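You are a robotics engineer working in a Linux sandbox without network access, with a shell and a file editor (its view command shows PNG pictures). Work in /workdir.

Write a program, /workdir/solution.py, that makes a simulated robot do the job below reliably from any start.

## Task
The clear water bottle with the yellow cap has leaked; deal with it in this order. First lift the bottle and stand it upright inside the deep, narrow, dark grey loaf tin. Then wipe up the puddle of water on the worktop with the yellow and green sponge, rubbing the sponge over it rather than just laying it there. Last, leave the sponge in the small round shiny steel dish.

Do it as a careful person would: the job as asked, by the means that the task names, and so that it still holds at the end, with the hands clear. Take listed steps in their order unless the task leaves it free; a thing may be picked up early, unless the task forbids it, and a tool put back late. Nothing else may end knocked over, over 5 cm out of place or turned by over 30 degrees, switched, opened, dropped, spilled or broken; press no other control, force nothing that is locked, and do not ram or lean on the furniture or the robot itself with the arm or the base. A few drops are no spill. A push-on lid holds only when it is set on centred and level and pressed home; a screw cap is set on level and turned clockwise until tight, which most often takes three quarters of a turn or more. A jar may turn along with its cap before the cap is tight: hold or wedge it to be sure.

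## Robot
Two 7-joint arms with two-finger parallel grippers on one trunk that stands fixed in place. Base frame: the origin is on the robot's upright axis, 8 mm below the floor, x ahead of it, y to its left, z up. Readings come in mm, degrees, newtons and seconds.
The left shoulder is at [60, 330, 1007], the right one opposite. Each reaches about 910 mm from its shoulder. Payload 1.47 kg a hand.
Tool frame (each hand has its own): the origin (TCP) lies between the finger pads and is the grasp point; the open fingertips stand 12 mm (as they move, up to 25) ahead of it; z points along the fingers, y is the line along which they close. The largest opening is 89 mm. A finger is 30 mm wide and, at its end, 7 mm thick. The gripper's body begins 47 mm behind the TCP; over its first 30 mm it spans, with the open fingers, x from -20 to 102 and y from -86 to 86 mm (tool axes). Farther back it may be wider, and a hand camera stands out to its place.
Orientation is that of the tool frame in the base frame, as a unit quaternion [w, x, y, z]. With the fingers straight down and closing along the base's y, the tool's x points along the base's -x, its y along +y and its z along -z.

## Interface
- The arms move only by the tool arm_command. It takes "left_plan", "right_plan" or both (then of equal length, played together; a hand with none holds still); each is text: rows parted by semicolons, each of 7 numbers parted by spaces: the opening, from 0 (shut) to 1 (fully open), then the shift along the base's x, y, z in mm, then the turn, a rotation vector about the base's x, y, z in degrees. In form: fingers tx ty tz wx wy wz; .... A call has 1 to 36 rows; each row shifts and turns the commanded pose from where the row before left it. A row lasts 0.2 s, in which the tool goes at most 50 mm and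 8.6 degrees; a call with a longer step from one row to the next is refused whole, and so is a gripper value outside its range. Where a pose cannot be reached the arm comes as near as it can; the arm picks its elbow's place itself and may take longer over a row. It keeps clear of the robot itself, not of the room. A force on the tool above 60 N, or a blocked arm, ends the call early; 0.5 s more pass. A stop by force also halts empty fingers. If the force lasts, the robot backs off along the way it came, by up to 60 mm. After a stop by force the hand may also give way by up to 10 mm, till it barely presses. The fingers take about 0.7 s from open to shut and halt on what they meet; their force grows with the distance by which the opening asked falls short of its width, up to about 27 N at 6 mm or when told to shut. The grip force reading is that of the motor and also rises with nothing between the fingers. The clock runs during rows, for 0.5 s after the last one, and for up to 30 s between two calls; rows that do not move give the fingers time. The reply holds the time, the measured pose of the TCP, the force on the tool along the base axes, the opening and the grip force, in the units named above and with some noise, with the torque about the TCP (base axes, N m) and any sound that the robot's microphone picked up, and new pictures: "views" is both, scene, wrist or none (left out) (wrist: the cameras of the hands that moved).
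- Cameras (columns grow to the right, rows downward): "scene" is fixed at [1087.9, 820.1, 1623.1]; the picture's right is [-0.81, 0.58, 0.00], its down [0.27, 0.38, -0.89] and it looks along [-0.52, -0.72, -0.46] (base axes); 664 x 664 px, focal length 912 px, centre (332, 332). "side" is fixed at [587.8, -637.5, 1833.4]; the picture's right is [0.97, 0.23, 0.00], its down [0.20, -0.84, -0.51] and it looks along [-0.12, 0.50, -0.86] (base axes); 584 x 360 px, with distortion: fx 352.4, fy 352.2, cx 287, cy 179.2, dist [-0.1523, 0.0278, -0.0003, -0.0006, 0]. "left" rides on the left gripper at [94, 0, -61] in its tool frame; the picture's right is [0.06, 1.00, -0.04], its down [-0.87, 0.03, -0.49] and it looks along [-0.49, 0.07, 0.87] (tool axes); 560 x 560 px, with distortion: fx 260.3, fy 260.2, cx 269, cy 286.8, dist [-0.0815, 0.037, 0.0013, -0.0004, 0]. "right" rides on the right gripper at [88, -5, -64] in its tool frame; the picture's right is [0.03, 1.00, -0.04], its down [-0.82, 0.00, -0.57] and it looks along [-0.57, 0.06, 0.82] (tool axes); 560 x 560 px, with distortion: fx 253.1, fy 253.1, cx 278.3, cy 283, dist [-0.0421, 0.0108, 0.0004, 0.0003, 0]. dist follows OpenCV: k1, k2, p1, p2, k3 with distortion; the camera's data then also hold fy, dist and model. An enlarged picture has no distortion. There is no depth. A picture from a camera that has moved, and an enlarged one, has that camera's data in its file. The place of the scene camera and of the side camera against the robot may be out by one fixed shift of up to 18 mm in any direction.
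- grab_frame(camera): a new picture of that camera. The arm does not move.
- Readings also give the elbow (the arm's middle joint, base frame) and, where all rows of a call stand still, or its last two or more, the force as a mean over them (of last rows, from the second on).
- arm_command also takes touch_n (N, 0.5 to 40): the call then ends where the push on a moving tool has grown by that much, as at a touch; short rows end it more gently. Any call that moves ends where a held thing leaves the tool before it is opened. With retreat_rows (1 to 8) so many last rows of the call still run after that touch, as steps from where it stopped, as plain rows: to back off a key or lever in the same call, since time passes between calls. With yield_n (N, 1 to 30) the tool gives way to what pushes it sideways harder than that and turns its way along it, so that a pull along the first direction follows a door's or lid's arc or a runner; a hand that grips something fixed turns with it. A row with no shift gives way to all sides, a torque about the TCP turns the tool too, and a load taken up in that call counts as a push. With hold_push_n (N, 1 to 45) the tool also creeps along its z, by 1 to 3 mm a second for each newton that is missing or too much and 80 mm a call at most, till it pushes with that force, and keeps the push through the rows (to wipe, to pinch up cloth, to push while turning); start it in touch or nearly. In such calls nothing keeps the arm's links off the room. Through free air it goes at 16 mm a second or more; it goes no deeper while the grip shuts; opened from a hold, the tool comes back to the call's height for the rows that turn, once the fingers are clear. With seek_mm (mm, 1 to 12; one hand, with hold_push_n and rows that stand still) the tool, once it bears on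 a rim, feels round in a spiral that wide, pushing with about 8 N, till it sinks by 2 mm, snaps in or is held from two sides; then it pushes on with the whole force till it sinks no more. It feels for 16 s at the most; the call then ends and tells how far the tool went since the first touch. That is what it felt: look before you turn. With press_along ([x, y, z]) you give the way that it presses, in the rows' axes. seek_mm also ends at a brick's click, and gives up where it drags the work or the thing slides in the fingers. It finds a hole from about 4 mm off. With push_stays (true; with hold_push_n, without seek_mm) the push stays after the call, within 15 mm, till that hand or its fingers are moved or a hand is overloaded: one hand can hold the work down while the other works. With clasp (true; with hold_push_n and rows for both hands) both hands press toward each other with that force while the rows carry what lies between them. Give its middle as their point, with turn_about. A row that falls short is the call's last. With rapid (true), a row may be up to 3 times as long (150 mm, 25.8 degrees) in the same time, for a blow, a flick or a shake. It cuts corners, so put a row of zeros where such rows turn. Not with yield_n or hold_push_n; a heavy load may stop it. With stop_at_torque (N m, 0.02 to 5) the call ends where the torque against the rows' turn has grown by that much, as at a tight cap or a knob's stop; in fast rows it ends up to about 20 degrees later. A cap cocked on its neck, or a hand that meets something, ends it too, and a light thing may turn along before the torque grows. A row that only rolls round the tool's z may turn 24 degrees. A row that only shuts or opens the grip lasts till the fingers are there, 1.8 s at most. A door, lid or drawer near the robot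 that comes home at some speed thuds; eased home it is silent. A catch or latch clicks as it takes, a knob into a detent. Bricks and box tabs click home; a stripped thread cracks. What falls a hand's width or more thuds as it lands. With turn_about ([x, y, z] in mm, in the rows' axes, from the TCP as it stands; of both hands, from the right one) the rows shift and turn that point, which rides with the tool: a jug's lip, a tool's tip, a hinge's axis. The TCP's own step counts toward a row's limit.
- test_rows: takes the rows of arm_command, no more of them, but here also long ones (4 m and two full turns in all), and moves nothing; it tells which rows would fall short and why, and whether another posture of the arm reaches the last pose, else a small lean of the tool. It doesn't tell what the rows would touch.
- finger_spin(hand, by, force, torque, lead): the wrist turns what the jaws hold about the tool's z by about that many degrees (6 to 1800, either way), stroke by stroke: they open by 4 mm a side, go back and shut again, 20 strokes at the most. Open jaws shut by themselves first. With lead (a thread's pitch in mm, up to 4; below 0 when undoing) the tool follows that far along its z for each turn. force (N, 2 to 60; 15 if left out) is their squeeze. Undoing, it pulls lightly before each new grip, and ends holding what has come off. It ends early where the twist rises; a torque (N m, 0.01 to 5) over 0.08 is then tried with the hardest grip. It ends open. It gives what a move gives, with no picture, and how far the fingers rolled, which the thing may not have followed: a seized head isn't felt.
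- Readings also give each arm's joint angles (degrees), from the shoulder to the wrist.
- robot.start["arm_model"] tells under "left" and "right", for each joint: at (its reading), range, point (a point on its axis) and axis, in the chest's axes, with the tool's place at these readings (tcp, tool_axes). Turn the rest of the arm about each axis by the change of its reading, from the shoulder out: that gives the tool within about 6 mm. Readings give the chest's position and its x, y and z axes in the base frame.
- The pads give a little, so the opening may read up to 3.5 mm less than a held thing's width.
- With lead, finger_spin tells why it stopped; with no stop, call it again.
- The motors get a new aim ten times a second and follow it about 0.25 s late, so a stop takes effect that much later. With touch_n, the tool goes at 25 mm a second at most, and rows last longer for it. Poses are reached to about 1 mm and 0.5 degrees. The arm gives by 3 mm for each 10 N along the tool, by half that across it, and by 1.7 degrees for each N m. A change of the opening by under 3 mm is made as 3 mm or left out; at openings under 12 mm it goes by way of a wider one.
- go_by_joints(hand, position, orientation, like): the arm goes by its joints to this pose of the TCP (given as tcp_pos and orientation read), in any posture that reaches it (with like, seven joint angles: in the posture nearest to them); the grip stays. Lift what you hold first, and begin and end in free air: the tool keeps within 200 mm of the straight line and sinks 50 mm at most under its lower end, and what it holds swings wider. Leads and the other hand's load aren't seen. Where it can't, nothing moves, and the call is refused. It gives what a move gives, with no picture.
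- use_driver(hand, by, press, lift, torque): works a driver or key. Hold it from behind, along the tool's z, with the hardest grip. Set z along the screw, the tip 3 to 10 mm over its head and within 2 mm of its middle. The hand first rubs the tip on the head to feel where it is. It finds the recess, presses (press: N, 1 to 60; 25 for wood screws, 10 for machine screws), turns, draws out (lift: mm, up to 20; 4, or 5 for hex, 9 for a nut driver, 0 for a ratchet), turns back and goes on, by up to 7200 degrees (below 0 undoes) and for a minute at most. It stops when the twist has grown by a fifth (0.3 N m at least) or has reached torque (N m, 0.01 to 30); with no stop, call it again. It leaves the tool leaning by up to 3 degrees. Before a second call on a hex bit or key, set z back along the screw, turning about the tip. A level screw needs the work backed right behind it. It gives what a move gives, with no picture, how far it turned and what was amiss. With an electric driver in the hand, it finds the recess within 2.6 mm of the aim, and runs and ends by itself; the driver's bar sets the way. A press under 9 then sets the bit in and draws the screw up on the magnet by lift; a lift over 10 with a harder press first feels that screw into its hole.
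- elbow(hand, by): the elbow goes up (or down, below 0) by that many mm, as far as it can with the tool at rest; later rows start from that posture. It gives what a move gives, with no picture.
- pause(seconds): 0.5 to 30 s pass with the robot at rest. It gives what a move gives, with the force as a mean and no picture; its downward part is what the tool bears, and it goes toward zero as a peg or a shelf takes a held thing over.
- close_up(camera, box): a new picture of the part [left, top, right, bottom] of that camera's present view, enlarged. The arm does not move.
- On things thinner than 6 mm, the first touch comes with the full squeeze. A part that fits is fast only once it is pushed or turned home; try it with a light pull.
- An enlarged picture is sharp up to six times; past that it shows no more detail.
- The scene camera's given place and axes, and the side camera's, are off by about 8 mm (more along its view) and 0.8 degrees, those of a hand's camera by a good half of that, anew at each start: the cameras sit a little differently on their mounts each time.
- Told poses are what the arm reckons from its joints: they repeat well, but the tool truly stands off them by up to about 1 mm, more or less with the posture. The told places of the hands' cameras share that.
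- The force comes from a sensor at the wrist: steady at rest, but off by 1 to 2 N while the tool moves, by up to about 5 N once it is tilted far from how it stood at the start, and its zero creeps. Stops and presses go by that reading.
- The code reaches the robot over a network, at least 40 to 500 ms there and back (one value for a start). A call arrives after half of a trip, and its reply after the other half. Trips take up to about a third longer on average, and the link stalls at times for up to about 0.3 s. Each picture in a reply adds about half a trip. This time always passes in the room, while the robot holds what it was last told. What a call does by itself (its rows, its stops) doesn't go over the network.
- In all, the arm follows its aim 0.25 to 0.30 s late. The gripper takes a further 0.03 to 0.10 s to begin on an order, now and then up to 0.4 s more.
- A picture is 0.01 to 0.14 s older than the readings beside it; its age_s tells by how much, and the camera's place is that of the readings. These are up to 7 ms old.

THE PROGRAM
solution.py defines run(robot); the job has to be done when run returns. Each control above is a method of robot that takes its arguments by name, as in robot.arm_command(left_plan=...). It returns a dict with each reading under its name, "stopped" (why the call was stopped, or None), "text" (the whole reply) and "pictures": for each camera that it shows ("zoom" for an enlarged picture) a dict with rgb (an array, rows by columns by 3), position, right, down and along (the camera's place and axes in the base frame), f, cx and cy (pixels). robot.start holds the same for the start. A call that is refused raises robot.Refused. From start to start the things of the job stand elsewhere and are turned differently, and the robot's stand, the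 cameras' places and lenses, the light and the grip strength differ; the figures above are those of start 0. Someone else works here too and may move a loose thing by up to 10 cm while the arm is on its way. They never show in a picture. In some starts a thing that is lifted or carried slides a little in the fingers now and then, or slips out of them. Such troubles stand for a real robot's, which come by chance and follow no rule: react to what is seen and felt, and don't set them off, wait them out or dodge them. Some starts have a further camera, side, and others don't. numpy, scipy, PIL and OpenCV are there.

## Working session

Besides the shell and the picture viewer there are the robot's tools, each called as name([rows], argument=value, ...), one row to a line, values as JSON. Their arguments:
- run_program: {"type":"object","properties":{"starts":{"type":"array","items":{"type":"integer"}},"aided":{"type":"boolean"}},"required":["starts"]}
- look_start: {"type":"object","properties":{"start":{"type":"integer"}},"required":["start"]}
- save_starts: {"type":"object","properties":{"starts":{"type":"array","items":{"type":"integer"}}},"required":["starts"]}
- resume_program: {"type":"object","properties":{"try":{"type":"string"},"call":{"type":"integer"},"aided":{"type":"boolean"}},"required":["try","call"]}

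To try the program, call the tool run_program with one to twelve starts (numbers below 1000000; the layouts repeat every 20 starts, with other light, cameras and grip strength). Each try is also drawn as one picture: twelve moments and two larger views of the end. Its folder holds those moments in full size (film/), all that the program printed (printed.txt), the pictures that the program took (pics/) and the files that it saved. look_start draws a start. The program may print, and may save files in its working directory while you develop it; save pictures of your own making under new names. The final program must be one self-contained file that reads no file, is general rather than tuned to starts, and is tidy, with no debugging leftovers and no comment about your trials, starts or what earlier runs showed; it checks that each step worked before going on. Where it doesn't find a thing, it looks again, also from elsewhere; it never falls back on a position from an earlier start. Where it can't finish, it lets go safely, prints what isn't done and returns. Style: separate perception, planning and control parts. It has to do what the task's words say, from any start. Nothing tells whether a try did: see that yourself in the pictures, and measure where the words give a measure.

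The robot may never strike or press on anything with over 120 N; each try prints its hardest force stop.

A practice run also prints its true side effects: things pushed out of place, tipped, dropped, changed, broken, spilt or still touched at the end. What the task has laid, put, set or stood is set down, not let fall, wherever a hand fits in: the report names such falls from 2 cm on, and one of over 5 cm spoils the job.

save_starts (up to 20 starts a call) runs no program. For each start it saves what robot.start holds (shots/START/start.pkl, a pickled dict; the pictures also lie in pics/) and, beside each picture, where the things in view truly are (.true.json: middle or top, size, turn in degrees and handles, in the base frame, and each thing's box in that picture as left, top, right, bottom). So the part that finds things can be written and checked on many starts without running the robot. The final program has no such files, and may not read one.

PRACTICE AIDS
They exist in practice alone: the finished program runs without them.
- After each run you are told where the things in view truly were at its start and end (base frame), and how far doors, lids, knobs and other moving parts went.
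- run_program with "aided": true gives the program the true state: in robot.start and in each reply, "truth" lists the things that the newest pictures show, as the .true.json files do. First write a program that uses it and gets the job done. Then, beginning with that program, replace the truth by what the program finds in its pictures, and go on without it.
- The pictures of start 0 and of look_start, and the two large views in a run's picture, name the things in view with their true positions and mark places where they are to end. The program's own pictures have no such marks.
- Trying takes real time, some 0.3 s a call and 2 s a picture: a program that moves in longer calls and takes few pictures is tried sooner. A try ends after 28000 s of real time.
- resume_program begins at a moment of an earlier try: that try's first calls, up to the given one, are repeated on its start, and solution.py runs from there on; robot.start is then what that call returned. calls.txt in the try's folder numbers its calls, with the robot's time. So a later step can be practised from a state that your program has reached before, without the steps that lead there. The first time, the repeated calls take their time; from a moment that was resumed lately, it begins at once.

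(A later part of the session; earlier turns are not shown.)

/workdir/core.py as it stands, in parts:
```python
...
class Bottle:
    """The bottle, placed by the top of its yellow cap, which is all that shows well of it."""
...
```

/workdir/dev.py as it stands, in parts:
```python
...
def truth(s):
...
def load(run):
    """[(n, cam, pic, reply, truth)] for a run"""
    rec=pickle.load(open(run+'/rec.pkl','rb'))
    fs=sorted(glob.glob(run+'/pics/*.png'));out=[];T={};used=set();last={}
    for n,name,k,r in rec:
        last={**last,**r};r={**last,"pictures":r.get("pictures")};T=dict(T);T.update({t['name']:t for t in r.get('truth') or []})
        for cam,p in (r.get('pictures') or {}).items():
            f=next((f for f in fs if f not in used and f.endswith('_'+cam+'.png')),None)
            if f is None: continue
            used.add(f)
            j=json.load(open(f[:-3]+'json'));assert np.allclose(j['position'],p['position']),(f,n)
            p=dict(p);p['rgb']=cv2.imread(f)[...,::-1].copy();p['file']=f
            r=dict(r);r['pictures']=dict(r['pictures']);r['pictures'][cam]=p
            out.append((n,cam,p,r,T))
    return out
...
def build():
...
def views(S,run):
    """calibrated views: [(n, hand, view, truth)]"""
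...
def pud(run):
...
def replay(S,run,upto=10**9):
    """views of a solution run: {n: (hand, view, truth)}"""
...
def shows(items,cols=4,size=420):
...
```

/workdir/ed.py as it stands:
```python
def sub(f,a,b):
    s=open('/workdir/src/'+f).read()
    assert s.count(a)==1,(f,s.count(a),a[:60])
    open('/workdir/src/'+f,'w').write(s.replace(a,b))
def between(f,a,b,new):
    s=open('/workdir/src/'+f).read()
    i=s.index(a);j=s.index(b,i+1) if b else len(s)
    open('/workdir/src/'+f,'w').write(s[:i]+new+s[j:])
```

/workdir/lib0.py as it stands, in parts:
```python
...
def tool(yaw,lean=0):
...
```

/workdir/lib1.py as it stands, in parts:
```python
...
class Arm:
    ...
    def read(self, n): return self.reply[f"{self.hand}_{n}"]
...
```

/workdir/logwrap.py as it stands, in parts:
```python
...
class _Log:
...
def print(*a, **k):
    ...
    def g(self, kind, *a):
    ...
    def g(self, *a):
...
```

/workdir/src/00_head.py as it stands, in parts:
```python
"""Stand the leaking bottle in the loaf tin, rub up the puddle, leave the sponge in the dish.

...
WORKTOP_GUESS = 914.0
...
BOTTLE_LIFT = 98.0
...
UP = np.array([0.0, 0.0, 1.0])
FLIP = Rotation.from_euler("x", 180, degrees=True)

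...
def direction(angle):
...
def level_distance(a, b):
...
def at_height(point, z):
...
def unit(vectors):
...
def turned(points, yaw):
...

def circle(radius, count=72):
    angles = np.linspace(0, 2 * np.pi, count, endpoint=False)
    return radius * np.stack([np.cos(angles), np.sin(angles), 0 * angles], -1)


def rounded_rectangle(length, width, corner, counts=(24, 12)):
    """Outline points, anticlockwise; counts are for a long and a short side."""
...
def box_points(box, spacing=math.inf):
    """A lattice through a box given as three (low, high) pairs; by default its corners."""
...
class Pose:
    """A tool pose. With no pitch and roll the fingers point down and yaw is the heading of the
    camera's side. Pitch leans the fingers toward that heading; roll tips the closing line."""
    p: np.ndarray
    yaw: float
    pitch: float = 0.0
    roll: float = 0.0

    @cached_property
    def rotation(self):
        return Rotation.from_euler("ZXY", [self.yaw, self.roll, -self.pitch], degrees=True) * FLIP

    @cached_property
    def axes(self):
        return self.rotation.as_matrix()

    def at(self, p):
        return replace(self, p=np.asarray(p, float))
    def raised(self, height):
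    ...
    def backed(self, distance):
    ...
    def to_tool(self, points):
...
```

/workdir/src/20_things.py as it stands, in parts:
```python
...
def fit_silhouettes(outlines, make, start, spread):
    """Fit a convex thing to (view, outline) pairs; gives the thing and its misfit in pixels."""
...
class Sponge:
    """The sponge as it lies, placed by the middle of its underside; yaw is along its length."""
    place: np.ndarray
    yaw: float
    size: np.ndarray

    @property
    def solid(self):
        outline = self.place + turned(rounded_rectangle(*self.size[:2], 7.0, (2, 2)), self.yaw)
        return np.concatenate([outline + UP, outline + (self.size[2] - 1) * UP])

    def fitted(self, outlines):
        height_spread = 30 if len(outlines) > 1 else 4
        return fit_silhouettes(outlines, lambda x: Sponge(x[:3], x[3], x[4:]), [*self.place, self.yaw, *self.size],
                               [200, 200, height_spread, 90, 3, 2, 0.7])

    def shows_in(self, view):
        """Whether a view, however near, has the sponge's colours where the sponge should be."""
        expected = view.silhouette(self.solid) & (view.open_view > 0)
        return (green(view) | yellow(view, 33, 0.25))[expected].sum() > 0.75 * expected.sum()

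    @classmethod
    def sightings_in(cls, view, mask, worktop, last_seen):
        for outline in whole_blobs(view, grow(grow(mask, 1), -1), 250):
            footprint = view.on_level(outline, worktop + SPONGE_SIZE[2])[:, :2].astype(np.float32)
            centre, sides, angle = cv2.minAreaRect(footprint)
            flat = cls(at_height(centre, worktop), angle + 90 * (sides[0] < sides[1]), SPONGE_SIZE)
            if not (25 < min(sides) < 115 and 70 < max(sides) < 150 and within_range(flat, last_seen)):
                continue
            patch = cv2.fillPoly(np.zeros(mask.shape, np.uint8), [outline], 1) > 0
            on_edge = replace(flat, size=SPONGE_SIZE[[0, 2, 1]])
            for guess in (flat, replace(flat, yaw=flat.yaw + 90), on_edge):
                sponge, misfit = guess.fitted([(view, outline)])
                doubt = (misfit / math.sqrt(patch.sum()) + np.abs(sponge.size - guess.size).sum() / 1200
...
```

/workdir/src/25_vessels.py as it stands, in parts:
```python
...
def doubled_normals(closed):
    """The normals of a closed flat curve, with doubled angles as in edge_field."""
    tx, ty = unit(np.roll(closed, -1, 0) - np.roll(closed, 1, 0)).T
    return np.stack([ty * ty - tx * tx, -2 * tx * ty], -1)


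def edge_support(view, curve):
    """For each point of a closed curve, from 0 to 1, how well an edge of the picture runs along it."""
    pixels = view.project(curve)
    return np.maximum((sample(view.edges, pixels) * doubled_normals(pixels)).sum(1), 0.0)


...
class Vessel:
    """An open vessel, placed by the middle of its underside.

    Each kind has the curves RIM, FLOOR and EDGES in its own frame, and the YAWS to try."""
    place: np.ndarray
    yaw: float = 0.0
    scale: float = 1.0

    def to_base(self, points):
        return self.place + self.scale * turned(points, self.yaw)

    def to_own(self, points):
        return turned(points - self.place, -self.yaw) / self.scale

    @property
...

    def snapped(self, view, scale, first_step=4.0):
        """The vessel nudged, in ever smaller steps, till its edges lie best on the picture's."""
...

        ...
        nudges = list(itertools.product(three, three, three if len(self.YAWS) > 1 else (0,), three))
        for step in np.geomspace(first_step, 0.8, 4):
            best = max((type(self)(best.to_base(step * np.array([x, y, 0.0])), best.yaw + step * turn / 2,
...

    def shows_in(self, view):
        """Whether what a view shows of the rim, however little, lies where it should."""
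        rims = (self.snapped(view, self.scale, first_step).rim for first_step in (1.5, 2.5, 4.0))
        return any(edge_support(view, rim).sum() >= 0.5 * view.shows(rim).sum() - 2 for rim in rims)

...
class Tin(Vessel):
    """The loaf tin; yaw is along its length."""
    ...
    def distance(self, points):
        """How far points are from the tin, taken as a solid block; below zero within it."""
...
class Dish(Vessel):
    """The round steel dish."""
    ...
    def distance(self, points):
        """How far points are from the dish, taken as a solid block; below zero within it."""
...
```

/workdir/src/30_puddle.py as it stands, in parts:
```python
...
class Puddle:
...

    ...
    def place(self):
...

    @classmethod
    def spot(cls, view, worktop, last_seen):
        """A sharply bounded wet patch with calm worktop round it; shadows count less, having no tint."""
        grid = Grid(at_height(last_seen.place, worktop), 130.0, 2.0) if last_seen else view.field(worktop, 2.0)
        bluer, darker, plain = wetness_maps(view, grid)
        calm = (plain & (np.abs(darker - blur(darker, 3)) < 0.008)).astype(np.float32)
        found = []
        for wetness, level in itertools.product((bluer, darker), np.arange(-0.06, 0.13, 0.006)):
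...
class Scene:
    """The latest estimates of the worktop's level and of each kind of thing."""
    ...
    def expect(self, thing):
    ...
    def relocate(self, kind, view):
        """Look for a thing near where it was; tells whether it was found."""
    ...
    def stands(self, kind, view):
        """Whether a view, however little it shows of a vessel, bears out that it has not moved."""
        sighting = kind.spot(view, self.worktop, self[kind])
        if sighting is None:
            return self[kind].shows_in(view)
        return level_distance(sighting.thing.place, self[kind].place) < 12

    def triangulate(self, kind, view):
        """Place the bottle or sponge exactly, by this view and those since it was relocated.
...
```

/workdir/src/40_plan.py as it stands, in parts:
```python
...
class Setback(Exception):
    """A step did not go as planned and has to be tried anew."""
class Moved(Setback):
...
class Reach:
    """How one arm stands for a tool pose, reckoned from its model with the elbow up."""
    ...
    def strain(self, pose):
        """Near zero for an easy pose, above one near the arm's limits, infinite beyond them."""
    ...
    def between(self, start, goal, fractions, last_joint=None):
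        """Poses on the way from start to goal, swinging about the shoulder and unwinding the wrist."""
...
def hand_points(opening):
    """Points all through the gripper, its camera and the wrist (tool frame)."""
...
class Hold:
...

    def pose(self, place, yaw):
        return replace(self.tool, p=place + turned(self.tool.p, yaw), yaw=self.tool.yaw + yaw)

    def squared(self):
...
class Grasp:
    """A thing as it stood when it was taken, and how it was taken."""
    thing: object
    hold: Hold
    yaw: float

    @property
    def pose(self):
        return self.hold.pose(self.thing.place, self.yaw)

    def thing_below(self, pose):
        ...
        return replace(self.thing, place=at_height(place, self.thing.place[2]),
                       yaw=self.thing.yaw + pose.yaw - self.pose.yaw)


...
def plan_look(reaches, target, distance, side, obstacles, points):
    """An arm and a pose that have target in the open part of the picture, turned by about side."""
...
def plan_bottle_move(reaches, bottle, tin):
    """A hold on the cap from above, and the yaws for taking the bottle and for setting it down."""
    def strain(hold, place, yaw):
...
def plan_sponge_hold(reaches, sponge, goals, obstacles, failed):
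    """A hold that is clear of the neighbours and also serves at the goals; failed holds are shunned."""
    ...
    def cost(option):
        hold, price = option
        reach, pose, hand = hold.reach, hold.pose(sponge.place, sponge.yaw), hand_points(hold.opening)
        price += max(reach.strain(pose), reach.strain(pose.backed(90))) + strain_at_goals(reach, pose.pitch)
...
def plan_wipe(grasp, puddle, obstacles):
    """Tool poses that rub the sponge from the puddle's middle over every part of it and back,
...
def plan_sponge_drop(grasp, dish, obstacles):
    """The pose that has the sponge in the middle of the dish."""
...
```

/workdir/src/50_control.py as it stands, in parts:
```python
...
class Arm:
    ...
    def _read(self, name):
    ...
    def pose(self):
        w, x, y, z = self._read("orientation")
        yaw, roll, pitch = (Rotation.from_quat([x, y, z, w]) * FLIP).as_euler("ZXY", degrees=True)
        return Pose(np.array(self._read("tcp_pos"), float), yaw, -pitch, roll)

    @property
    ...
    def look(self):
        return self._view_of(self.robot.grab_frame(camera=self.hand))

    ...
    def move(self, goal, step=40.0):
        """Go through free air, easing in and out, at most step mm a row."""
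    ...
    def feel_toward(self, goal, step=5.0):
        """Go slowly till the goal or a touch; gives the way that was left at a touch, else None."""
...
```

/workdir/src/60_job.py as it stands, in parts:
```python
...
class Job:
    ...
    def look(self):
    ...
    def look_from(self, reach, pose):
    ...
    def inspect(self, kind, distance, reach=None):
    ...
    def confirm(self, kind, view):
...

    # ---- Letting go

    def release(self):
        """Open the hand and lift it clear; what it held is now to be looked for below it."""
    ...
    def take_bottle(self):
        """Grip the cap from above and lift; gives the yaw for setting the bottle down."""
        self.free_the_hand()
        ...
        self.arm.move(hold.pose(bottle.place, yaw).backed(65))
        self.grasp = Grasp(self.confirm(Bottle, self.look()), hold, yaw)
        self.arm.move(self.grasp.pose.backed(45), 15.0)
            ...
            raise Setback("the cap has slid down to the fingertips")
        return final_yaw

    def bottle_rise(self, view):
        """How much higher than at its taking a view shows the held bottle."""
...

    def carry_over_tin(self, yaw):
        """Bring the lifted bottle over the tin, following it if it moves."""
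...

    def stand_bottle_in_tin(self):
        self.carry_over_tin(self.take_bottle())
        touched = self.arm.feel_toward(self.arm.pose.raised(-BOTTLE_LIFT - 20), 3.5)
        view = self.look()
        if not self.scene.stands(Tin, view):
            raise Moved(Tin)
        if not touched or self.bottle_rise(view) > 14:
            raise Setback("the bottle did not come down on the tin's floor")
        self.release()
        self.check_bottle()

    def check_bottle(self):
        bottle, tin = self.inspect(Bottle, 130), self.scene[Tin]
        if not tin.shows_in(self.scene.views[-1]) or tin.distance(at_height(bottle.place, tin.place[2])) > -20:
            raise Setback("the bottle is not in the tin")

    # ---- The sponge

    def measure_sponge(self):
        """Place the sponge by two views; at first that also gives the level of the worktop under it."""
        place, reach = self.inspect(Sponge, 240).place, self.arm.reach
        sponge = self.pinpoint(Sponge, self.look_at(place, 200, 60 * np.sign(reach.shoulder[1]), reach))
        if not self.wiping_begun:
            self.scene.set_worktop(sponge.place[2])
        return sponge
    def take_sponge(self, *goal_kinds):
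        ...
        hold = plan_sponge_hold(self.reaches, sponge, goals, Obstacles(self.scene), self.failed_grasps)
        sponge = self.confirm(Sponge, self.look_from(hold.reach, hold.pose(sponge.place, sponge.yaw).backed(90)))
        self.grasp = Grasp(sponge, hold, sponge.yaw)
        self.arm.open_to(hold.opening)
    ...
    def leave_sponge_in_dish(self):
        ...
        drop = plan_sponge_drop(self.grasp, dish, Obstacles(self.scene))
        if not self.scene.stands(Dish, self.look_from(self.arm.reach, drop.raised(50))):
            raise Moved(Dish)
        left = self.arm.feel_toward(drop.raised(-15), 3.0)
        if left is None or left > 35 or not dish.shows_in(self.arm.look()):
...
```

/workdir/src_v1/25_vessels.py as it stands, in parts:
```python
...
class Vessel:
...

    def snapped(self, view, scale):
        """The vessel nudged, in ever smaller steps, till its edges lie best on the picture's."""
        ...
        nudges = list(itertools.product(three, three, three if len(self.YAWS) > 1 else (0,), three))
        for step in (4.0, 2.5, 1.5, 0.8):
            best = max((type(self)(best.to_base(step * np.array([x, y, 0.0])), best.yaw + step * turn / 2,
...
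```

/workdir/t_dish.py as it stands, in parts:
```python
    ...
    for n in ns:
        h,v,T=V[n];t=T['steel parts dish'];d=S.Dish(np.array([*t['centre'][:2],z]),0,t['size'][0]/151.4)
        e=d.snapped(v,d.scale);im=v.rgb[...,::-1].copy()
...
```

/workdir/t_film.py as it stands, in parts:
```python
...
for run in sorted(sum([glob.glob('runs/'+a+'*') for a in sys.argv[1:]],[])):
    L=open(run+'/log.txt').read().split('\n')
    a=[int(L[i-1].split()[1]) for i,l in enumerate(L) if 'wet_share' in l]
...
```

View /workdir/v/a.png

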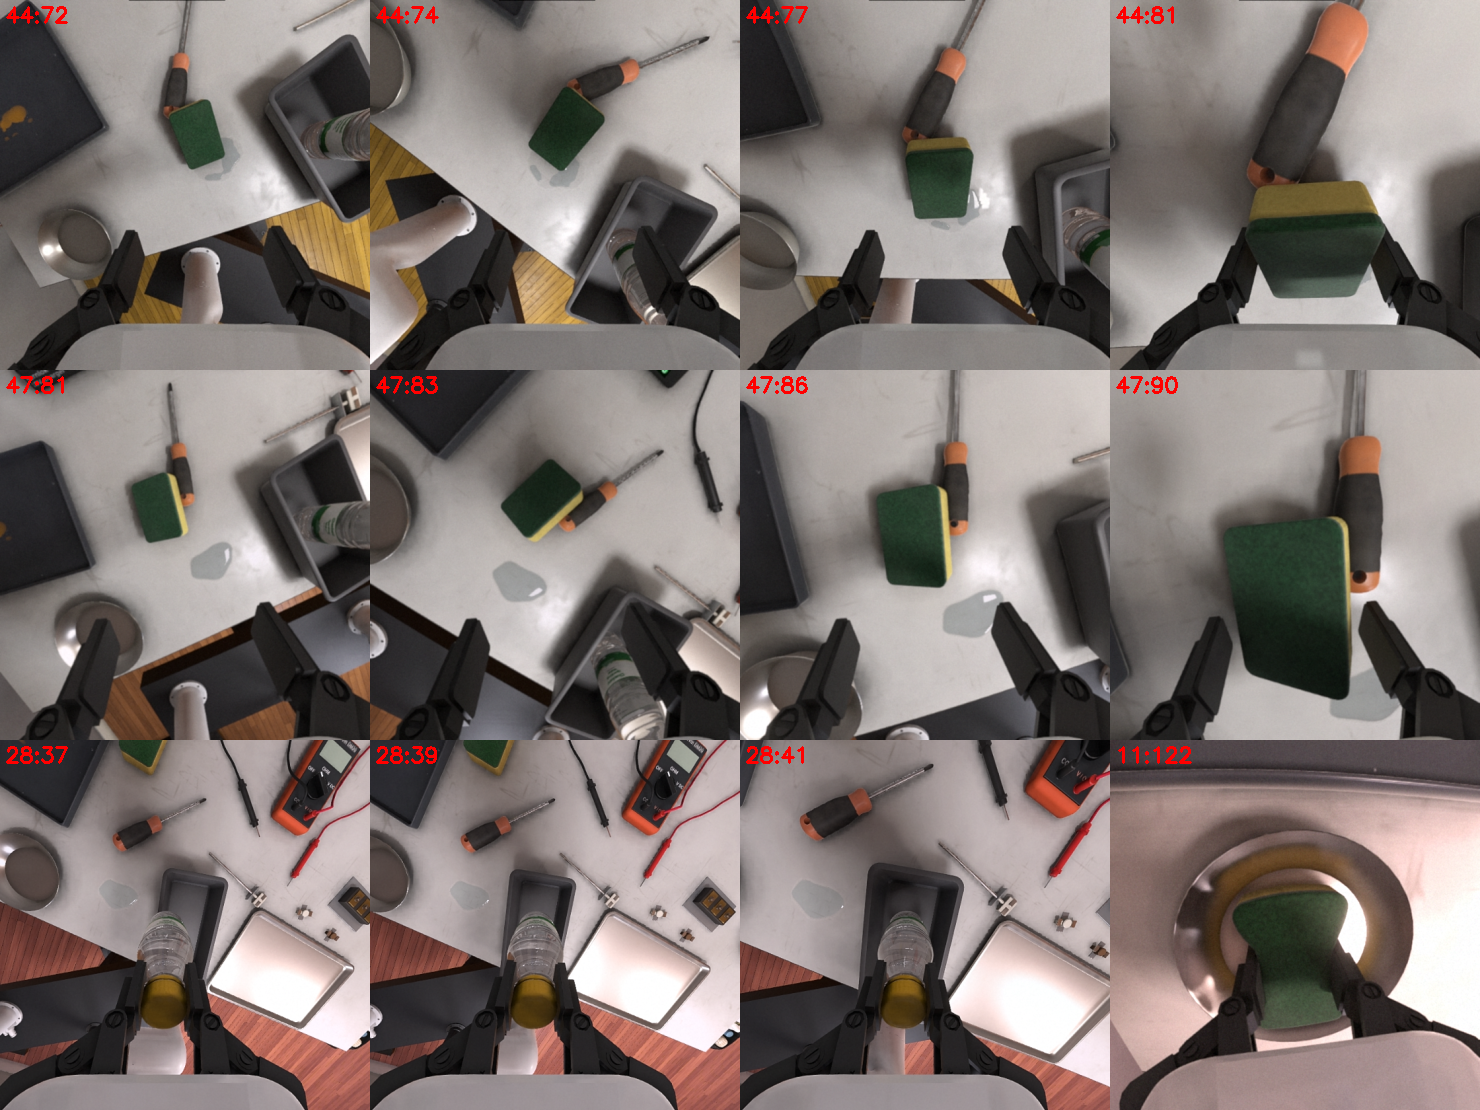

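```bash
cd /workdir && export OMP_NUM_THREADS=1 OPENBLAS_NUM_THREADS=1; python - <<'E'
from ed import *
sub('00_head.py','''def circle(''','''def attitude(yaw, tilt):
    """A turn about the upright, followed by a tilt about the base's x and y."""
    return Rotation.from_euler("zxy", [yaw, *tilt], degrees=True)


def circle(''')
sub('00_head.py','''    @cached_property
    def rotation(self):''','''    @classmethod
    def of(cls, p, rotation):
        yaw, roll, pitch = (rotation * FLIP).as_euler("ZXY", degrees=True)
        return cls(np.array(p, float), yaw, -pitch, roll)

    @cached_property
    def rotation(self):''')
sub('00_head.py','FLIP = Rot','LEVEL = (0.0, 0.0)\nFLIP = Rot')
sub('50_control.py','''        yaw, roll, pitch = (Rotation.from_quat([x, y, z, w]) * FLIP).as_euler("ZXY", degrees=True)
        return Pose(np.array(self._read("tcp_pos"), float), yaw, -pitch, roll)
''','''        return Pose.of(self._read("tcp_pos"), Rotation.from_quat([x, y, z, w]))
''')
between('20_things.py','''    size: np.ndarray

''','    def shows_in(self, view):\n        """Whether a view, however near','''    size: np.ndarray
    tilt: tuple = LEVEL

    @property
    def solid(self):
        outline = rounded_rectangle(*self.size[:2], 7.0, (2, 2))
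        faces = np.concatenate([outline + UP, outline + (self.size[2] - 1) * UP])
        return self.place + attitude(self.yaw, self.tilt).apply(faces)

    def fitted(self, outlines):
        """The sponge that fits the outlines: level, unless several views show that it leans on something."""
        start, spread = [*self.place, self.yaw, *self.size], [200, 200, 30 if len(outlines) > 1 else 4, 90, 3, 2, 0.7]
        fits = [fit_silhouettes(outlines, lambda x: Sponge(x[:3], x[3], x[4:]), start, spread)]
        if len(outlines) > 1 and fits[0][1] > 0.8:
            for tilt in circle(20, 4)[:, :2]:
                sponge, misfit = fit_silhouettes(outlines, lambda x: Sponge(x[:3], x[3], x[4:7], tuple(x[7:])),
                                                 [*start, *tilt], [*spread, 30, 30])
                if math.hypot(*sponge.tilt) > 9 and misfit < 0.6 * fits[0][1]:
                    fits.append((sponge, misfit))
        return min(fits, key=lambda fit: fit[1])

''')
sub('40_plan.py','''    def pose(self, place, yaw):
        return replace(self.tool, p=place + turned(self.tool.p, yaw), yaw=self.tool.yaw + yaw)
''','''    def pose(self, place, yaw, tilt=LEVEL):
        turn = attitude(yaw, tilt)
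        return Pose.of(place + turn.apply(self.tool.p), turn * self.tool.rotation)

    def round(self, thing):
        return self.pose(thing.place, thing.yaw, thing.tilt)
''')
sub('40_plan.py','''    hold: Hold
    yaw: float

    @property
    def pose(self):
        return self.hold.pose(self.thing.place, self.yaw)
''','''    hold: Hold

    @property
    def pose(self):
        return self.hold.pose(self.thing.place, self.thing.yaw, self.thing.tilt)
''')
sub('40_plan.py','''
    def round(self, thing):
        return self.pose(thing.place, thing.yaw, thing.tilt)
''','')
sub('40_plan.py','hold.pose(sponge.place, sponge.yaw), hand_points','Grasp(sponge, hold).pose, hand_points')
sub('40_plan.py','yaw=self.thing.yaw + pose.yaw - self.pose.yaw)','yaw=self.thing.yaw + pose.yaw - self.pose.yaw, tilt=LEVEL)')
sub('20_things.py','''    yaw: float = 0.0
''','''    yaw: float = 0.0
    tilt: tuple = LEVEL
''')
sub('60_job.py','Grasp(self.confirm(Bottle, self.look()), hold, yaw)','Grasp(replace(self.confirm(Bottle, self.look()), yaw=yaw), hold)')
sub('60_job.py','''hold.pose(sponge.place, sponge.yaw).backed(90)))
        self.grasp = Grasp(sponge, hold, sponge.yaw)''','''Grasp(sponge, hold).pose.backed(90)))
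        self.grasp = Grasp(sponge, hold)''')
sub('60_job.py','''        if not self.wiping_begun:
            self.scene.set_worktop''','''        if not self.wiping_begun and sponge.tilt == LEVEL:
            self.scene.set_worktop''')
# vessels
sub('25_vessels.py','tx, ty = unit(np.roll(closed, -1, 0) - np.roll(closed, 1, 0)).T','tx, ty = np.moveaxis(unit(np.roll(closed, -1, -2) - np.roll(closed, 1, -2)), -1, 0)')
sub('25_vessels.py','doubled_normals(pixels)).sum(1)','doubled_normals(pixels)).sum(-1)')
sub('25_vessels.py','def snapped(self, view, scale, first_step=4.0):','def snapped(self, view, scale):')
sub('25_vessels.py','for step in np.geomspace(first_step, 0.8, 4):','for step in (4.0, 2.5, 1.5, 0.8):')
between('25_vessels.py','        rims = (self.snapped','\n    @classmethod','''        rims = self.rim + box_points([(-7, 7), (-7, 7), (-6, 6)], 1.6)[:, None]
        return edge_support(view, rims).sum(1).max() >= 0.58 * view.shows(self.rim).sum() - 2
''')
sub('30_puddle.py','''        if sighting is None:
            return self[kind].shows_in(view)
        return level_distance(sighting.thing.place, self[kind].place) < 12
''','''        if sighting and sighting.merit > 0.11:
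            return level_distance(sighting.thing.place, self[kind].place) < 12
        return self[kind].shows_in(view)
''')
between('60_job.py','    def carry_over_tin','    # ---- The sponge','''    def stand_bottle_in_tin(self):
        standing = self.take_bottle()
        self.arm.move(standing.raised(BOTTLE_LIFT), 24.0)
        self.verify(Tin, self.look())
        touched = self.arm.feel_toward(standing.raised(-20), 3.5)
        view = self.look()
        self.verify(Tin, view)
        if not touched or self.bottle_rise(view) > 14:
            raise Setback("the bottle did not come down on the tin's floor")
        self.release()
        self.check_bottle()

    def check_bottle(self):
        bottle, view = self.inspect(Bottle, 130), self.scene.views[-1]
        if not self.scene.relocate(Tin, view):
            self.verify(Tin, view)
        tin = self.scene[Tin]
        if tin.distance(at_height(bottle.place, tin.place[2])) > -20:
            raise Setback("the bottle is not in the tin")

''')
sub('60_job.py','gives the yaw for setting','gives the pose for setting')
sub('60_job.py','        return final_yaw\n','        return hold.pose(at_height(tin.place, self.grasp.thing.place[2]), final_yaw)\n')
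sub('60_job.py','''    # ---- Letting go''','''    def verify(self, kind, view):
        if not self.scene.stands(kind, view):
            raise Moved(kind)

    # ---- Letting go''')
sub('60_job.py','''        if not self.scene.stands(Dish, self.look_from(self.arm.reach, drop.raised(50))):
            raise Moved(Dish)
''','''        self.verify(Dish, self.look_from(self.arm.reach, drop.raised(50)))
''')
E
sh mk.sh; cat > t_chk.py <<'E'
from dev import *
S=build()
def ratio(d,v):
    rims=d.rim+S.box_points([(-7,7),(-7,7),(-6,6)],1.6)[:,None];k=v.shows(d.rim).sum()
    return (S.edge_support(v,rims).sum(1).max()+2)/max(k,1),k
R={k:[[],[]] for k in('Tin','Dish')}
for run in sorted(sum([glob.glob('runs/'+a+'*') for a in sys.argv[1:]],[])):
    if not os.path.exists(run+'/rec.pkl'): continue
    L=open(run+'/log.txt').read().split('\n');V=replay(S,run);z=pud(run)[2];n=0;sc=S.Scene();o=[]
    for l in L:
        if 'grab_frame' in l: n=int(l.split()[1])
        w=l.split()
        if 'stands' in w or ('shows_in' in w and w[0] in R):
            k='Tin' if 'Tin' in w else 'Dish';h,v,T=V[n];t=T['loaf tin' if k=='Tin' else 'steel parts dish']
            d=getattr(S,k)(np.array([*t['centre'][:2],z])+np.random.uniform(-3,3,3),t['yaw'],t['size'][0]/(151.4 if k=='Dish' else 239))
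            r,c=ratio(d,v);R[k][0].append((round(float(r),2),int(c),run[5:],n))
            if c>25:
                for a in range(0,360,45): R[k][1].append(ratio(S.replace(d,place=d.place+np.random.uniform(35,100)*S.direction(a)),v)[0])
        if l.startswith('    relocate Sponge'):
            h,v,T=V[n];sc.worktop=z+4;sc.expect(S.Sponge(np.array(T['sponge']['centre']),0,S.SPONGE_SIZE));sc.relocate(S.Sponge,v)
        if l.startswith('    triangulate Sponge') and len(o)<4:
            h,v,T=V[n];ok=sc.triangulate(S.Sponge,v);s=sc[S.Sponge]
            o.append('%s %s %s %.1f'%(ok,s.solid.mean(0)-T['sponge']['centre'],np.round(s.tilt) if any(s.tilt) else '',s.fitted([(q.view,q.outline) for q in sc.sightings[S.Sponge]])[1]))
    print(run[5:],' | '.join(o))
for k,(a,b) in R.items(): print(k,len(a),sorted(a)[:6],'false pass',np.mean(np.array(b)>0.58),np.mean(np.array(b)>0.5))
E
python t_chk.py 010 > o1 2>&1 & python t_chk.py 011 > o2 2>&1; wait; cat o1 o2
```

```text
1539 core.py
010_start11 True [ 0.8  1.  -3.2]  0.4 | True [ 0.5  0.8 -2.5]  0.5
010_start12 True [-0.1 -1.1  0.4]  0.3 | True [ 0.3 -1.2 -1.5]  0.3
010_start13 True [ 0.4  0.3 -1.6]  0.3 | True [ 0.2  0.4 -1.3]  0.3
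010_start14 True [ 0.8  0.5 -2.3]  0.3 | True [ 0.7  0.5 -1.9]  0.4
010_start15 
010_start16 True [ 0.7 -0.5  2.6]  0.3 | True [ 1.  -0.1 -0.2]  0.4
010_start17 True [ 1.6 -0.6 -4.4]  0.3 | True [ 1.5 -0.6 -3. ]  0.4
010_start18 True [ 0.   0.1 -2.1]  0.4 | True [-0.3  0.1  0.4]  0.5
010_start19 True [-0.8 -0.3  1.2]  0.2 | True [-0.3 -0.2 -2.2]  0.2
010_start22 True [-0.1 -0.5  0.5]  0.3 | True [-0.  -0.5  0.4]  0.4
010_start27 True [-0.3 -0.4  0.5]  0.3 | True [ 0.2 -0.5 -2.1]  0.3
Tin 50 [(0.84, 51, '010_start17', 22), (0.92, 80, '010_start16', 84), (0.92, 80, '010_start17', 26), (0.93, 54, '010_start14', 53), (0.93, 80, '010_start12', 27), (0.93, 80, '010_start12', 90)] false pass 0.16544117647058823 0.25
Dish 62 [(0.77, 37, '010_start13', 84), (0.77, 38, '010_start13', 75), (0.8, 38, '010_start18', 80), (0.83, 48, '010_start16', 74), (0.83, 49, '010_start18', 78), (0.84, 39, '010_start27', 76)] false pass 0.06402439024390244 0.0975609756097561
011_start11 True [ 0.9  1.3 -1.8]  0.3 | True [ 0.9  1.3 -2.7]  0.5 | True [0.5 0.9 0.4]  0.4 | True [ 0.9  0.8 -3. ]  0.4
011_start15 True [ 0.2 -0.5  0. ]  0.3 | True [ 0.5 -0.2 -2.9]  0.3
011_start22 True [ 0.1 -0.1 -0.3]  0.4 | True [ 0.  -0.1  0.4]  0.4 | True [ 0.2 -0.2  0.7]  0.3 | True [ 0.4 -0.2  0.1]  0.4
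011_start28 True [0.2 1.2 2.7]  0.5 | True [ 0.3  1.  -0. ]  0.5 | True [-0.1  0.6 -0.6]  0.4 | True [-0.3  0.6 -0.3]  0.5
011_start41 True [-0.2 -0.2  2. ]  0.3 | True [ 0.3 -0.2 -1.6]  0.3 | True [-0.4 -0.8 -1.7]  0.4 | True [-0.4 -0.7 -1.9]  0.4
011_start44 True [-0.   1.3 -1.2]  0.3 | True [-0.   1.2 -1.1]  0.3 | True [ 0.1  0.4 -2.3] [ 14. -13.] 0.3 | True [ 0.1  0.4 -2. ] [ 14. -13.] 0.5
011_start47 True [ 0.  -0.2 -2.4]  0.3 | True [ 0.1 -0.3 -2.6]  0.4 | True [ 0.9 -0.8 -9.6]  1.3 | True [ 0.8 -0.4 -2.2] [-24.   3.] 1.0
011_start50 True [0.8 1.6 1.1]  0.6 | True [-0.3  1.5  3.7]  0.7 | True [ 0.5  0.9 -1.2]  0.5 | True [0.1 0.4 1.2]  0.7
011_start53 True [ 0.1 -0.4  1.7]  0.3 | True [ 0.1 -0.2  1.4]  0.3 | True [ 0.3 -1.  -0.1]  0.3 | True [ 0.3 -0.9 -0.2]  0.3
Tin 48 [(0.9, 58, '011_start15', 61), (0.92, 53, '011_start50', 28), (0.92, 80, '011_start15', 65), (0.93, 40, '011_start41', 26), (0.93, 57, '011_start11', 50), (0.93, 80, '011_start22', 35)] false pass 0.07720588235294118 0.15808823529411764
Dish 52 [(0.79, 49, '011_start11', 120), (0.8, 49, '011_start41', 131), (0.81, 49, '011_start53', 121), (0.81, 50, '011_start50', 101), (0.82, 50, '011_start41', 131), (0.83, 39, '011_start53', 123)] false pass 0.03676470588235294 0.058823529411764705
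```

```bash
cd /workdir && export OMP_NUM_THREADS=1 OPENBLAS_NUM_THREADS=1; python - <<'E'
from ed import *
sub('25_vessels.py','0.58 * view','0.62 * view')
sub('60_job.py','if not self.wiping_begun and sponge.tilt == LEVEL:','if not self.wiping_begun and sponge.tilt == LEVEL and abs(sponge.place[2] - WORKTOP_GUESS) < 22:')
E
sh mk.sh; cat > t_plan.py <<'E'
from dev import *
S=build();rnd=np.random.default_rng(int(sys.argv[1]))
class Ob(S.Obstacles):
    def clutter(s,p): return 0*p[...,0,0]
for k in range(int(sys.argv[1])%2,20,2):
    st=start(k);T=truth(k);R=[S.Reach(st,h) for h in('left','right')];z=T['loaf tin']['foot_top_z'][0]
    for shift,mv in ((0,None),(-100,None),(0,'b'),(0,'t'),(0,'s'),(0,'d'),(-100,'d')):
        def P(n,key,zz):
            d=100*S.direction(rnd.uniform(-110,110)) if key==mv else 0
            return np.array([*T[n]['centre'][:2],zz])+[shift,0,0]+d
        sc=S.Scene();sc.worktop=z
        b=S.Bottle(P('water bottle','b',z+198));t=S.Tin(P('loaf tin','t',z),T['loaf tin']['yaw']);d=S.Dish(P('steel parts dish','d',z))
        sp=S.Sponge(P('sponge','s',z),rnd.uniform(0,180),S.SPONGE_SIZE);pu=S.Puddle(pud('start%d'%k)+[shift,0,0]+S.circle(1,100)*[31,43,0])
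        for x in (b,t,d,sp,pu): sc.expect(x)
        o=''
        try:
            h,y1,y2=S.plan_bottle_move(R,b,t);o+='B %s %d '%(h.reach.hand[0],h.tool.pitch)
            hp=S.hand_points(89)
            S.plan_look([h.reach],t.place,290,0,Ob(sc),hp);r,q=S.plan_look([h.reach],b.place,130,0,Ob(sc),hp)
            assert np.isfinite(r.strain(q.at(q.to_base([-60,0,0])))),'second look'
            sc.expect(S.Bottle(S.at_height(t.place,z+198)));ob=Ob(sc)
            for x in (pu,d): S.plan_look(R,x.place,260,0,ob,hp)
            r,q=S.plan_look(R,sp.place,240,0,ob,hp);r,q2=S.plan_look([r],sp.place,200,60*np.sign(r.shoulder[1]),ob,hp)
            a,c=(S.unit(x.to_base(S.CAMERA_PLACE)-sp.place) for x in(q,q2));ang=np.degrees(np.arccos(a@c));o+='base %.0f '%ang
            h=S.plan_sponge_hold(R,sp,[pu.place,d.place],ob,[]);g=S.Grasp(sp,h);o+='S %s %d %d '%(h.reach.hand[0],h.tool.pitch,h.tool.roll)
            w=S.plan_wipe(g,pu,ob);pts=np.concatenate([S.hand_points(44),g.pose.to_tool(sp.solid)])
            gaps=[min(x.distance(q.to_base(pts)).min() for q in w) for x in(t,d)]
            o+='gaps %.0f %.0f '%tuple(gaps)
            S.plan_look([h.reach],pu.place,210,0,ob,pts);S.plan_look([h.reach],d.place,190,0,ob,pts)
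            S.plan_sponge_drop(g,d,ob)
            if min(gaps)<0 or ang<8 or h.tool.pitch>40: print(k,shift,mv,o)
            elif mv is None and not shift: print(k,'base %.0f'%ang,end='; ')
        except (S.Setback,AssertionError) as e: print(k,shift,mv,o,'FAIL',e,sp.place,round(sp.yaw),t.place,pu.place)
E
python t_plan.py 0 > o1 2>&1 & python t_plan.py 1 > o2 2>&1; wait; cat o1 o2
```

```text
1539 core.py
0 0 None B r 15 base 4 S l 20 0 gaps 15 9 
0 -100 None B r 15 base 7 S l 10 0 gaps 13 11 
0 0 b B r 15 base 4 S l 20 0 gaps 15 9 
0 0 t B r 20 base 4 S l 20 0 gaps -1 -1 
0 0 d B r 15 base 4 S l 20 0 gaps 20 30 
0 -100 d B r 15 base 7 S l 10 0 gaps 17 76 
2 0 None B r 15 base 4 S l 20 0 gaps 11 70 
2 -100 None B r 15 base 7 S l 10 0 gaps 8 79 
2 0 b B r 15 base 4 S l 20 0 gaps 11 70 
2 0 t B r 15 base 4 S l 20 0 gaps -9 55 
2 0 s B r 15 base 12  FAIL no way found to take the sponge [787.9  44.5 915. ] 76 [ 547. -137.  915.] [543.6  29.4 915. ]
2 0 d B r 15 base 4 S l 20 0 gaps 11 6 
2 -100 d B r 15 base 7 S l 10 0 gaps 8 148 
4 0 None B l 30 base 7 S l 10 0 gaps 12 137 
4 -100 None B l 15 base 7 S l 0 0 gaps 6 153 
4 0 b B l 20 base 7 S l 10 0 gaps 12 137 
4 0 t B l 30 base 7 S l 10 0 gaps 23 137 
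4 0 s B l 30 base 4 S l 20 0 gaps 19 106 
4 0 d B l 30 base 7 S l 0 0 gaps 6 89 
4 -100 d B l 15 base 7 S l 0 0 gaps 6 87 
6 0 None B r 15 base 7 S l 10 0 gaps 28 8 
6 -100 None B r 15 base 7 S l 10 0 gaps 28 8 
6 0 b B r 15 base 7 S r 20 -7 gaps 20 12 
6 0 t B r 15 base 7 S r 20 0 gaps 4 6 
6 0 s B r 15 base 4 S l 20 -7 gaps 24 7 
6 0 d B r 15 base 7 S l 10 0 gaps 31 -4 
6 -100 d B r 15 base 7 S l 10 0 gaps 14 -31 
8 0 None B r 15 base 7 S r 10 0 gaps 6 21 
8 -100 None B r 15 base 7 S r 0 0 gaps 10 26 
8 0 b B r 15  FAIL second look [ 706. -430.  905.] 43 [ 331. -436.  905.] [ 436.8 -297.4  905. ]
8 0 t B r 15 base 7 S r 10 0 gaps -34 10 
8 0 s B r 15 base 4  FAIL no way found to take the sponge [ 786.8 -488.9  905. ] 27 [ 331. -436.  905.] [ 436.8 -297.4  905. ]
8 0 d B r 15 base 7 S r 10 0 gaps 6 58 
8 -100 d B r 15 base 7 S r 0 0 gaps 11 9 
10 0 None B r 15 base 10  FAIL no way found to take the sponge [820.  45. 914.] 73 [ 526. -179.  914.] [522.    1.8 914. ]
10 -100 None B r 15 base 4 S l 30 0 gaps 13 6 
10 0 b B r 15 base 10 S l 50 7 gaps 37 8 
10 0 s B r 15 base 3 S l 50 0 gaps 38 4 
10 0 d B r 15 base 10 S l 40 0 gaps 9 -13 
10 -100 d B r 15 base 4 S l 20 0 gaps 24 20 
12 0 None B r 15 base 4 S l 20 14 gaps 8 62 
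12 -100 None B r 15 base 7 S l 10 0 gaps 9 68 
12 0 b B r 15 base 4 S l 10 14 gaps 8 70 
12 0 t B r 25 base 4 S l 20 -7 gaps -20 42 
12 0 s B r 15 base 4 S l 10 7 gaps 8 70 
12 0 d B r 15 base 4 S l 30 7 gaps 8 87 
12 -100 d B r 15 base 7 S l 10 0 gaps 9 68 
14 0 None B r 15 base 7 S l 10 0 gaps 16 84 
14 -100 None B r 15 base 7 S l 0 0 gaps 6 94 
14 0 b B r 15 base 7 S l 10 0 gaps 16 84 
14 0 t B r 15 base 7 S l 10 0 gaps 106 84 
14 0 s B r 15 base 7 S l 10 0 gaps 16 84 
14 0 d B r 15 base 7 S l 10 0 gaps 16 30 
14 -100 d B r 15 base 7 S l 0 0 gaps 6 193 
16 0 None B r 15 base 7 S l 10 0 gaps 9 152 
16 -100 None B r 15 base 7 S l 10 0 gaps 9 152 
16 0 b B r 15 base 7 S l 10 0 gaps 9 152 
16 0 t B r 20 base 7 S l 10 0 gaps 5 165 
16 0 s B r 15 base 7 S l 10 0 gaps 9 152 
16 0 d B r 15 base 7 S l 10 0 gaps 9 88 
16 -100 d B r 15 base 7 S l 10 0 gaps 9 148 
18 0 None B r 15 base 7 S l 10 0 gaps 9 99 
18 -100 None B r 15 base 7 S l 10 0 gaps 9 99 
18 0 b B r 15 base 7 S l 10 0 gaps 9 99 
18 0 t B r 15 base 7 S l 10 0 gaps -25 80 
18 0 s B r 15 base 4 S l 10 7 gaps 9 99 
18 0 d B r 15 base 7 S l 10 0 gaps 9 195 
18 -100 d B r 15 base 7 S l 10 0 gaps 9 197 
1 0 None B r 15 base 1 S l 50 7 gaps 12 48 
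1 -100 None B r 15 base 7 S l 10 0 gaps 20 41 
1 0 b B r 15 base 1 S l 20 0 gaps 22 38 
1 0 t B r 15 base 1  FAIL no way found to take the sponge [793. 120. 910.] 76 [ 619.  -177.1  910. ] [557.2  70.6 910. ]
1 0 s B r 15 base 1  FAIL no way found to take the sponge [823.7 215.2 910. ] 74 [ 544. -111.  910.] [557.2  70.6 910. ]
1 0 d B r 15 base 1 S l 30 0 gaps 13 90 
1 -100 d B r 15 base 7 S l 20 0 gaps 29 105 
3 0 None B r 15 base 1 S r 30 -14 gaps 14 13 
3 -100 None B r 15 base 7 S l 10 0 gaps 20 16 
3 0 b B r 15 base 1 S l 30 14 gaps 14 13 
3 0 t B r 15 base 1 S r 40 -7 gaps 33 18 
3 0 s B r 15 base 10  FAIL no way found to take the sponge [823.9 -25.8 910. ] 47 [ 565. -179.  910.] [558.6  -4.2 910. ]
3 0 d B r 15 base 1 S l 50 -7 gaps 36 28 
3 -100 d B r 15 base 7 S l 10 0 gaps 20 23 
5 0 None B r 15 base 7 S l 10 0 gaps 23 122 
5 -100 None B r 15 base 7 S l 10 0 gaps 23 122 
5 0 b B r 20 base 7 S l 20 0 gaps 32 112 
5 0 t B r 15 base 7 S l 10 0 gaps 89 122 
5 0 s B r 15 base 4 S l 30 0 gaps 18 137 
5 0 d B r 15 base 7 S l 10 0 gaps 23 182 
5 -100 d B r 15 base 7 S l 10 0 gaps 23 179 
7 0 None B r 15 base 4 S l 20 0 gaps 31 60 
7 -100 None B r 15  FAIL second look [650. 140. 918.] 95 [414. -90. 918.] [418.4  93.  918. ]
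7 0 b B r 15 base 4 S l 20 0 gaps 31 60 
7 0 t B r 20 base 4 S l 20 0 gaps 10 60 
7 0 d B r 15 base 4 S l 20 7 gaps 31 143 
7 -100 d B r 15  FAIL second look [650. 140. 918.] 136 [414. -90. 918.] [418.4  93.  918. ]
9 0 None B r 15 base 4 S l 20 0 gaps 11 9 
9 -100 None B r 15 base 7 S l 10 0 gaps 17 8 
9 0 b B r 15 base 4 S l 20 0 gaps 11 9 
9 0 t B r 15 base 4 S l 20 0 gaps 95 9 
9 0 s B r 15 base 1 S l 30 0 gaps 7 7 
9 0 d B r 15 base 4 S l 20 0 gaps 11 85 
9 -100 d B r 15 base 7 S l 10 0 gaps 17 81 
11 0 None B r 15 base 4 S l 30 -7 gaps 17 124 
11 -100 None B r 15 base 7 S l 10 0 gaps 30 111 
11 0 b B r 15 base 4 S l 20 0 gaps 31 116 
11 0 t B r 15 base 4 S l 30 -7 gaps -5 71 
11 0 s B r 15 base 10 S l 50 0 gaps 5 129 
11 0 d B r 15 base 4 S l 20 0 gaps 31 215 
11 -100 d B r 15 base 7 S l 20 0 gaps 37 25 
13 0 None B r 15 base 4 S l 20 0 gaps 41 28 
13 -100 None B r 15 base 7 S l 10 0 gaps 27 32 
13 0 b B r 20 base 4 S l 20 0 gaps 41 28 
13 0 t B r 20 base 4 S l 20 0 gaps 2 29 
13 0 s B r 15 base 4 S l 20 0 gaps 41 28 
13 0 d B r 15 base 4 S l 20 -7 gaps 41 114 
13 -100 d B r 15 base 7 S l 10 0 gaps 27 119 
15 0 None B r 15 base 7 S l 10 0 gaps 19 63 
15 -100 None B r 15 base 7 S l 10 0 gaps 19 63 
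15 0 b B r 15 base 7 S l 10 0 gaps 19 63 
15 0 t B r 20 base 7 S l 20 0 gaps 48 56 
15 0 s B r 15 base 4 S l 20 0 gaps 22 56 
15 0 d B r 15 base 7 S l 10 0 gaps 19 11 
15 -100 d B r 15 base 7 S l 10 0 gaps 11 5 
17 0 None B r 15 base 4 S l 20 0 gaps 31 9 
17 -100 None B r 15 base 7 S l 10 0 gaps 29 11 
17 0 b B r 20 base 4 S l 20 0 gaps 31 9 
17 0 t B r 25 base 4 S l 10 7 gaps 9 8 
17 0 s B r 15 base 4 S l 20 0 gaps 31 9 
17 0 d B r 15 base 4 S l 20 -7 gaps 36 64 
17 -100 d B r 15 base 7 S l 10 0 gaps 27 11 
19 0 None B r 15 base 4 S l 20 0 gaps 13 60 
19 -100 None B r 15  FAIL second look [595.  34. 915.] 44 [ 381. -181.  915.] [423.8 -24.6 915. ]
19 0 b B r 15 base 4 S r 20 0 gaps 6 74 
19 0 t B r 15 base 4 S l 20 0 gaps 74 60 
19 0 s B r 15 base 4 S l 30 0 gaps 21 48 
19 0 d B r 15 base 4 S l 20 7 gaps 12 35 
19 -100 d B r 15  FAIL second look [595.  34. 915.] 82 [ 381. -181.  915.] [423.8 -24.6 915. ]
```

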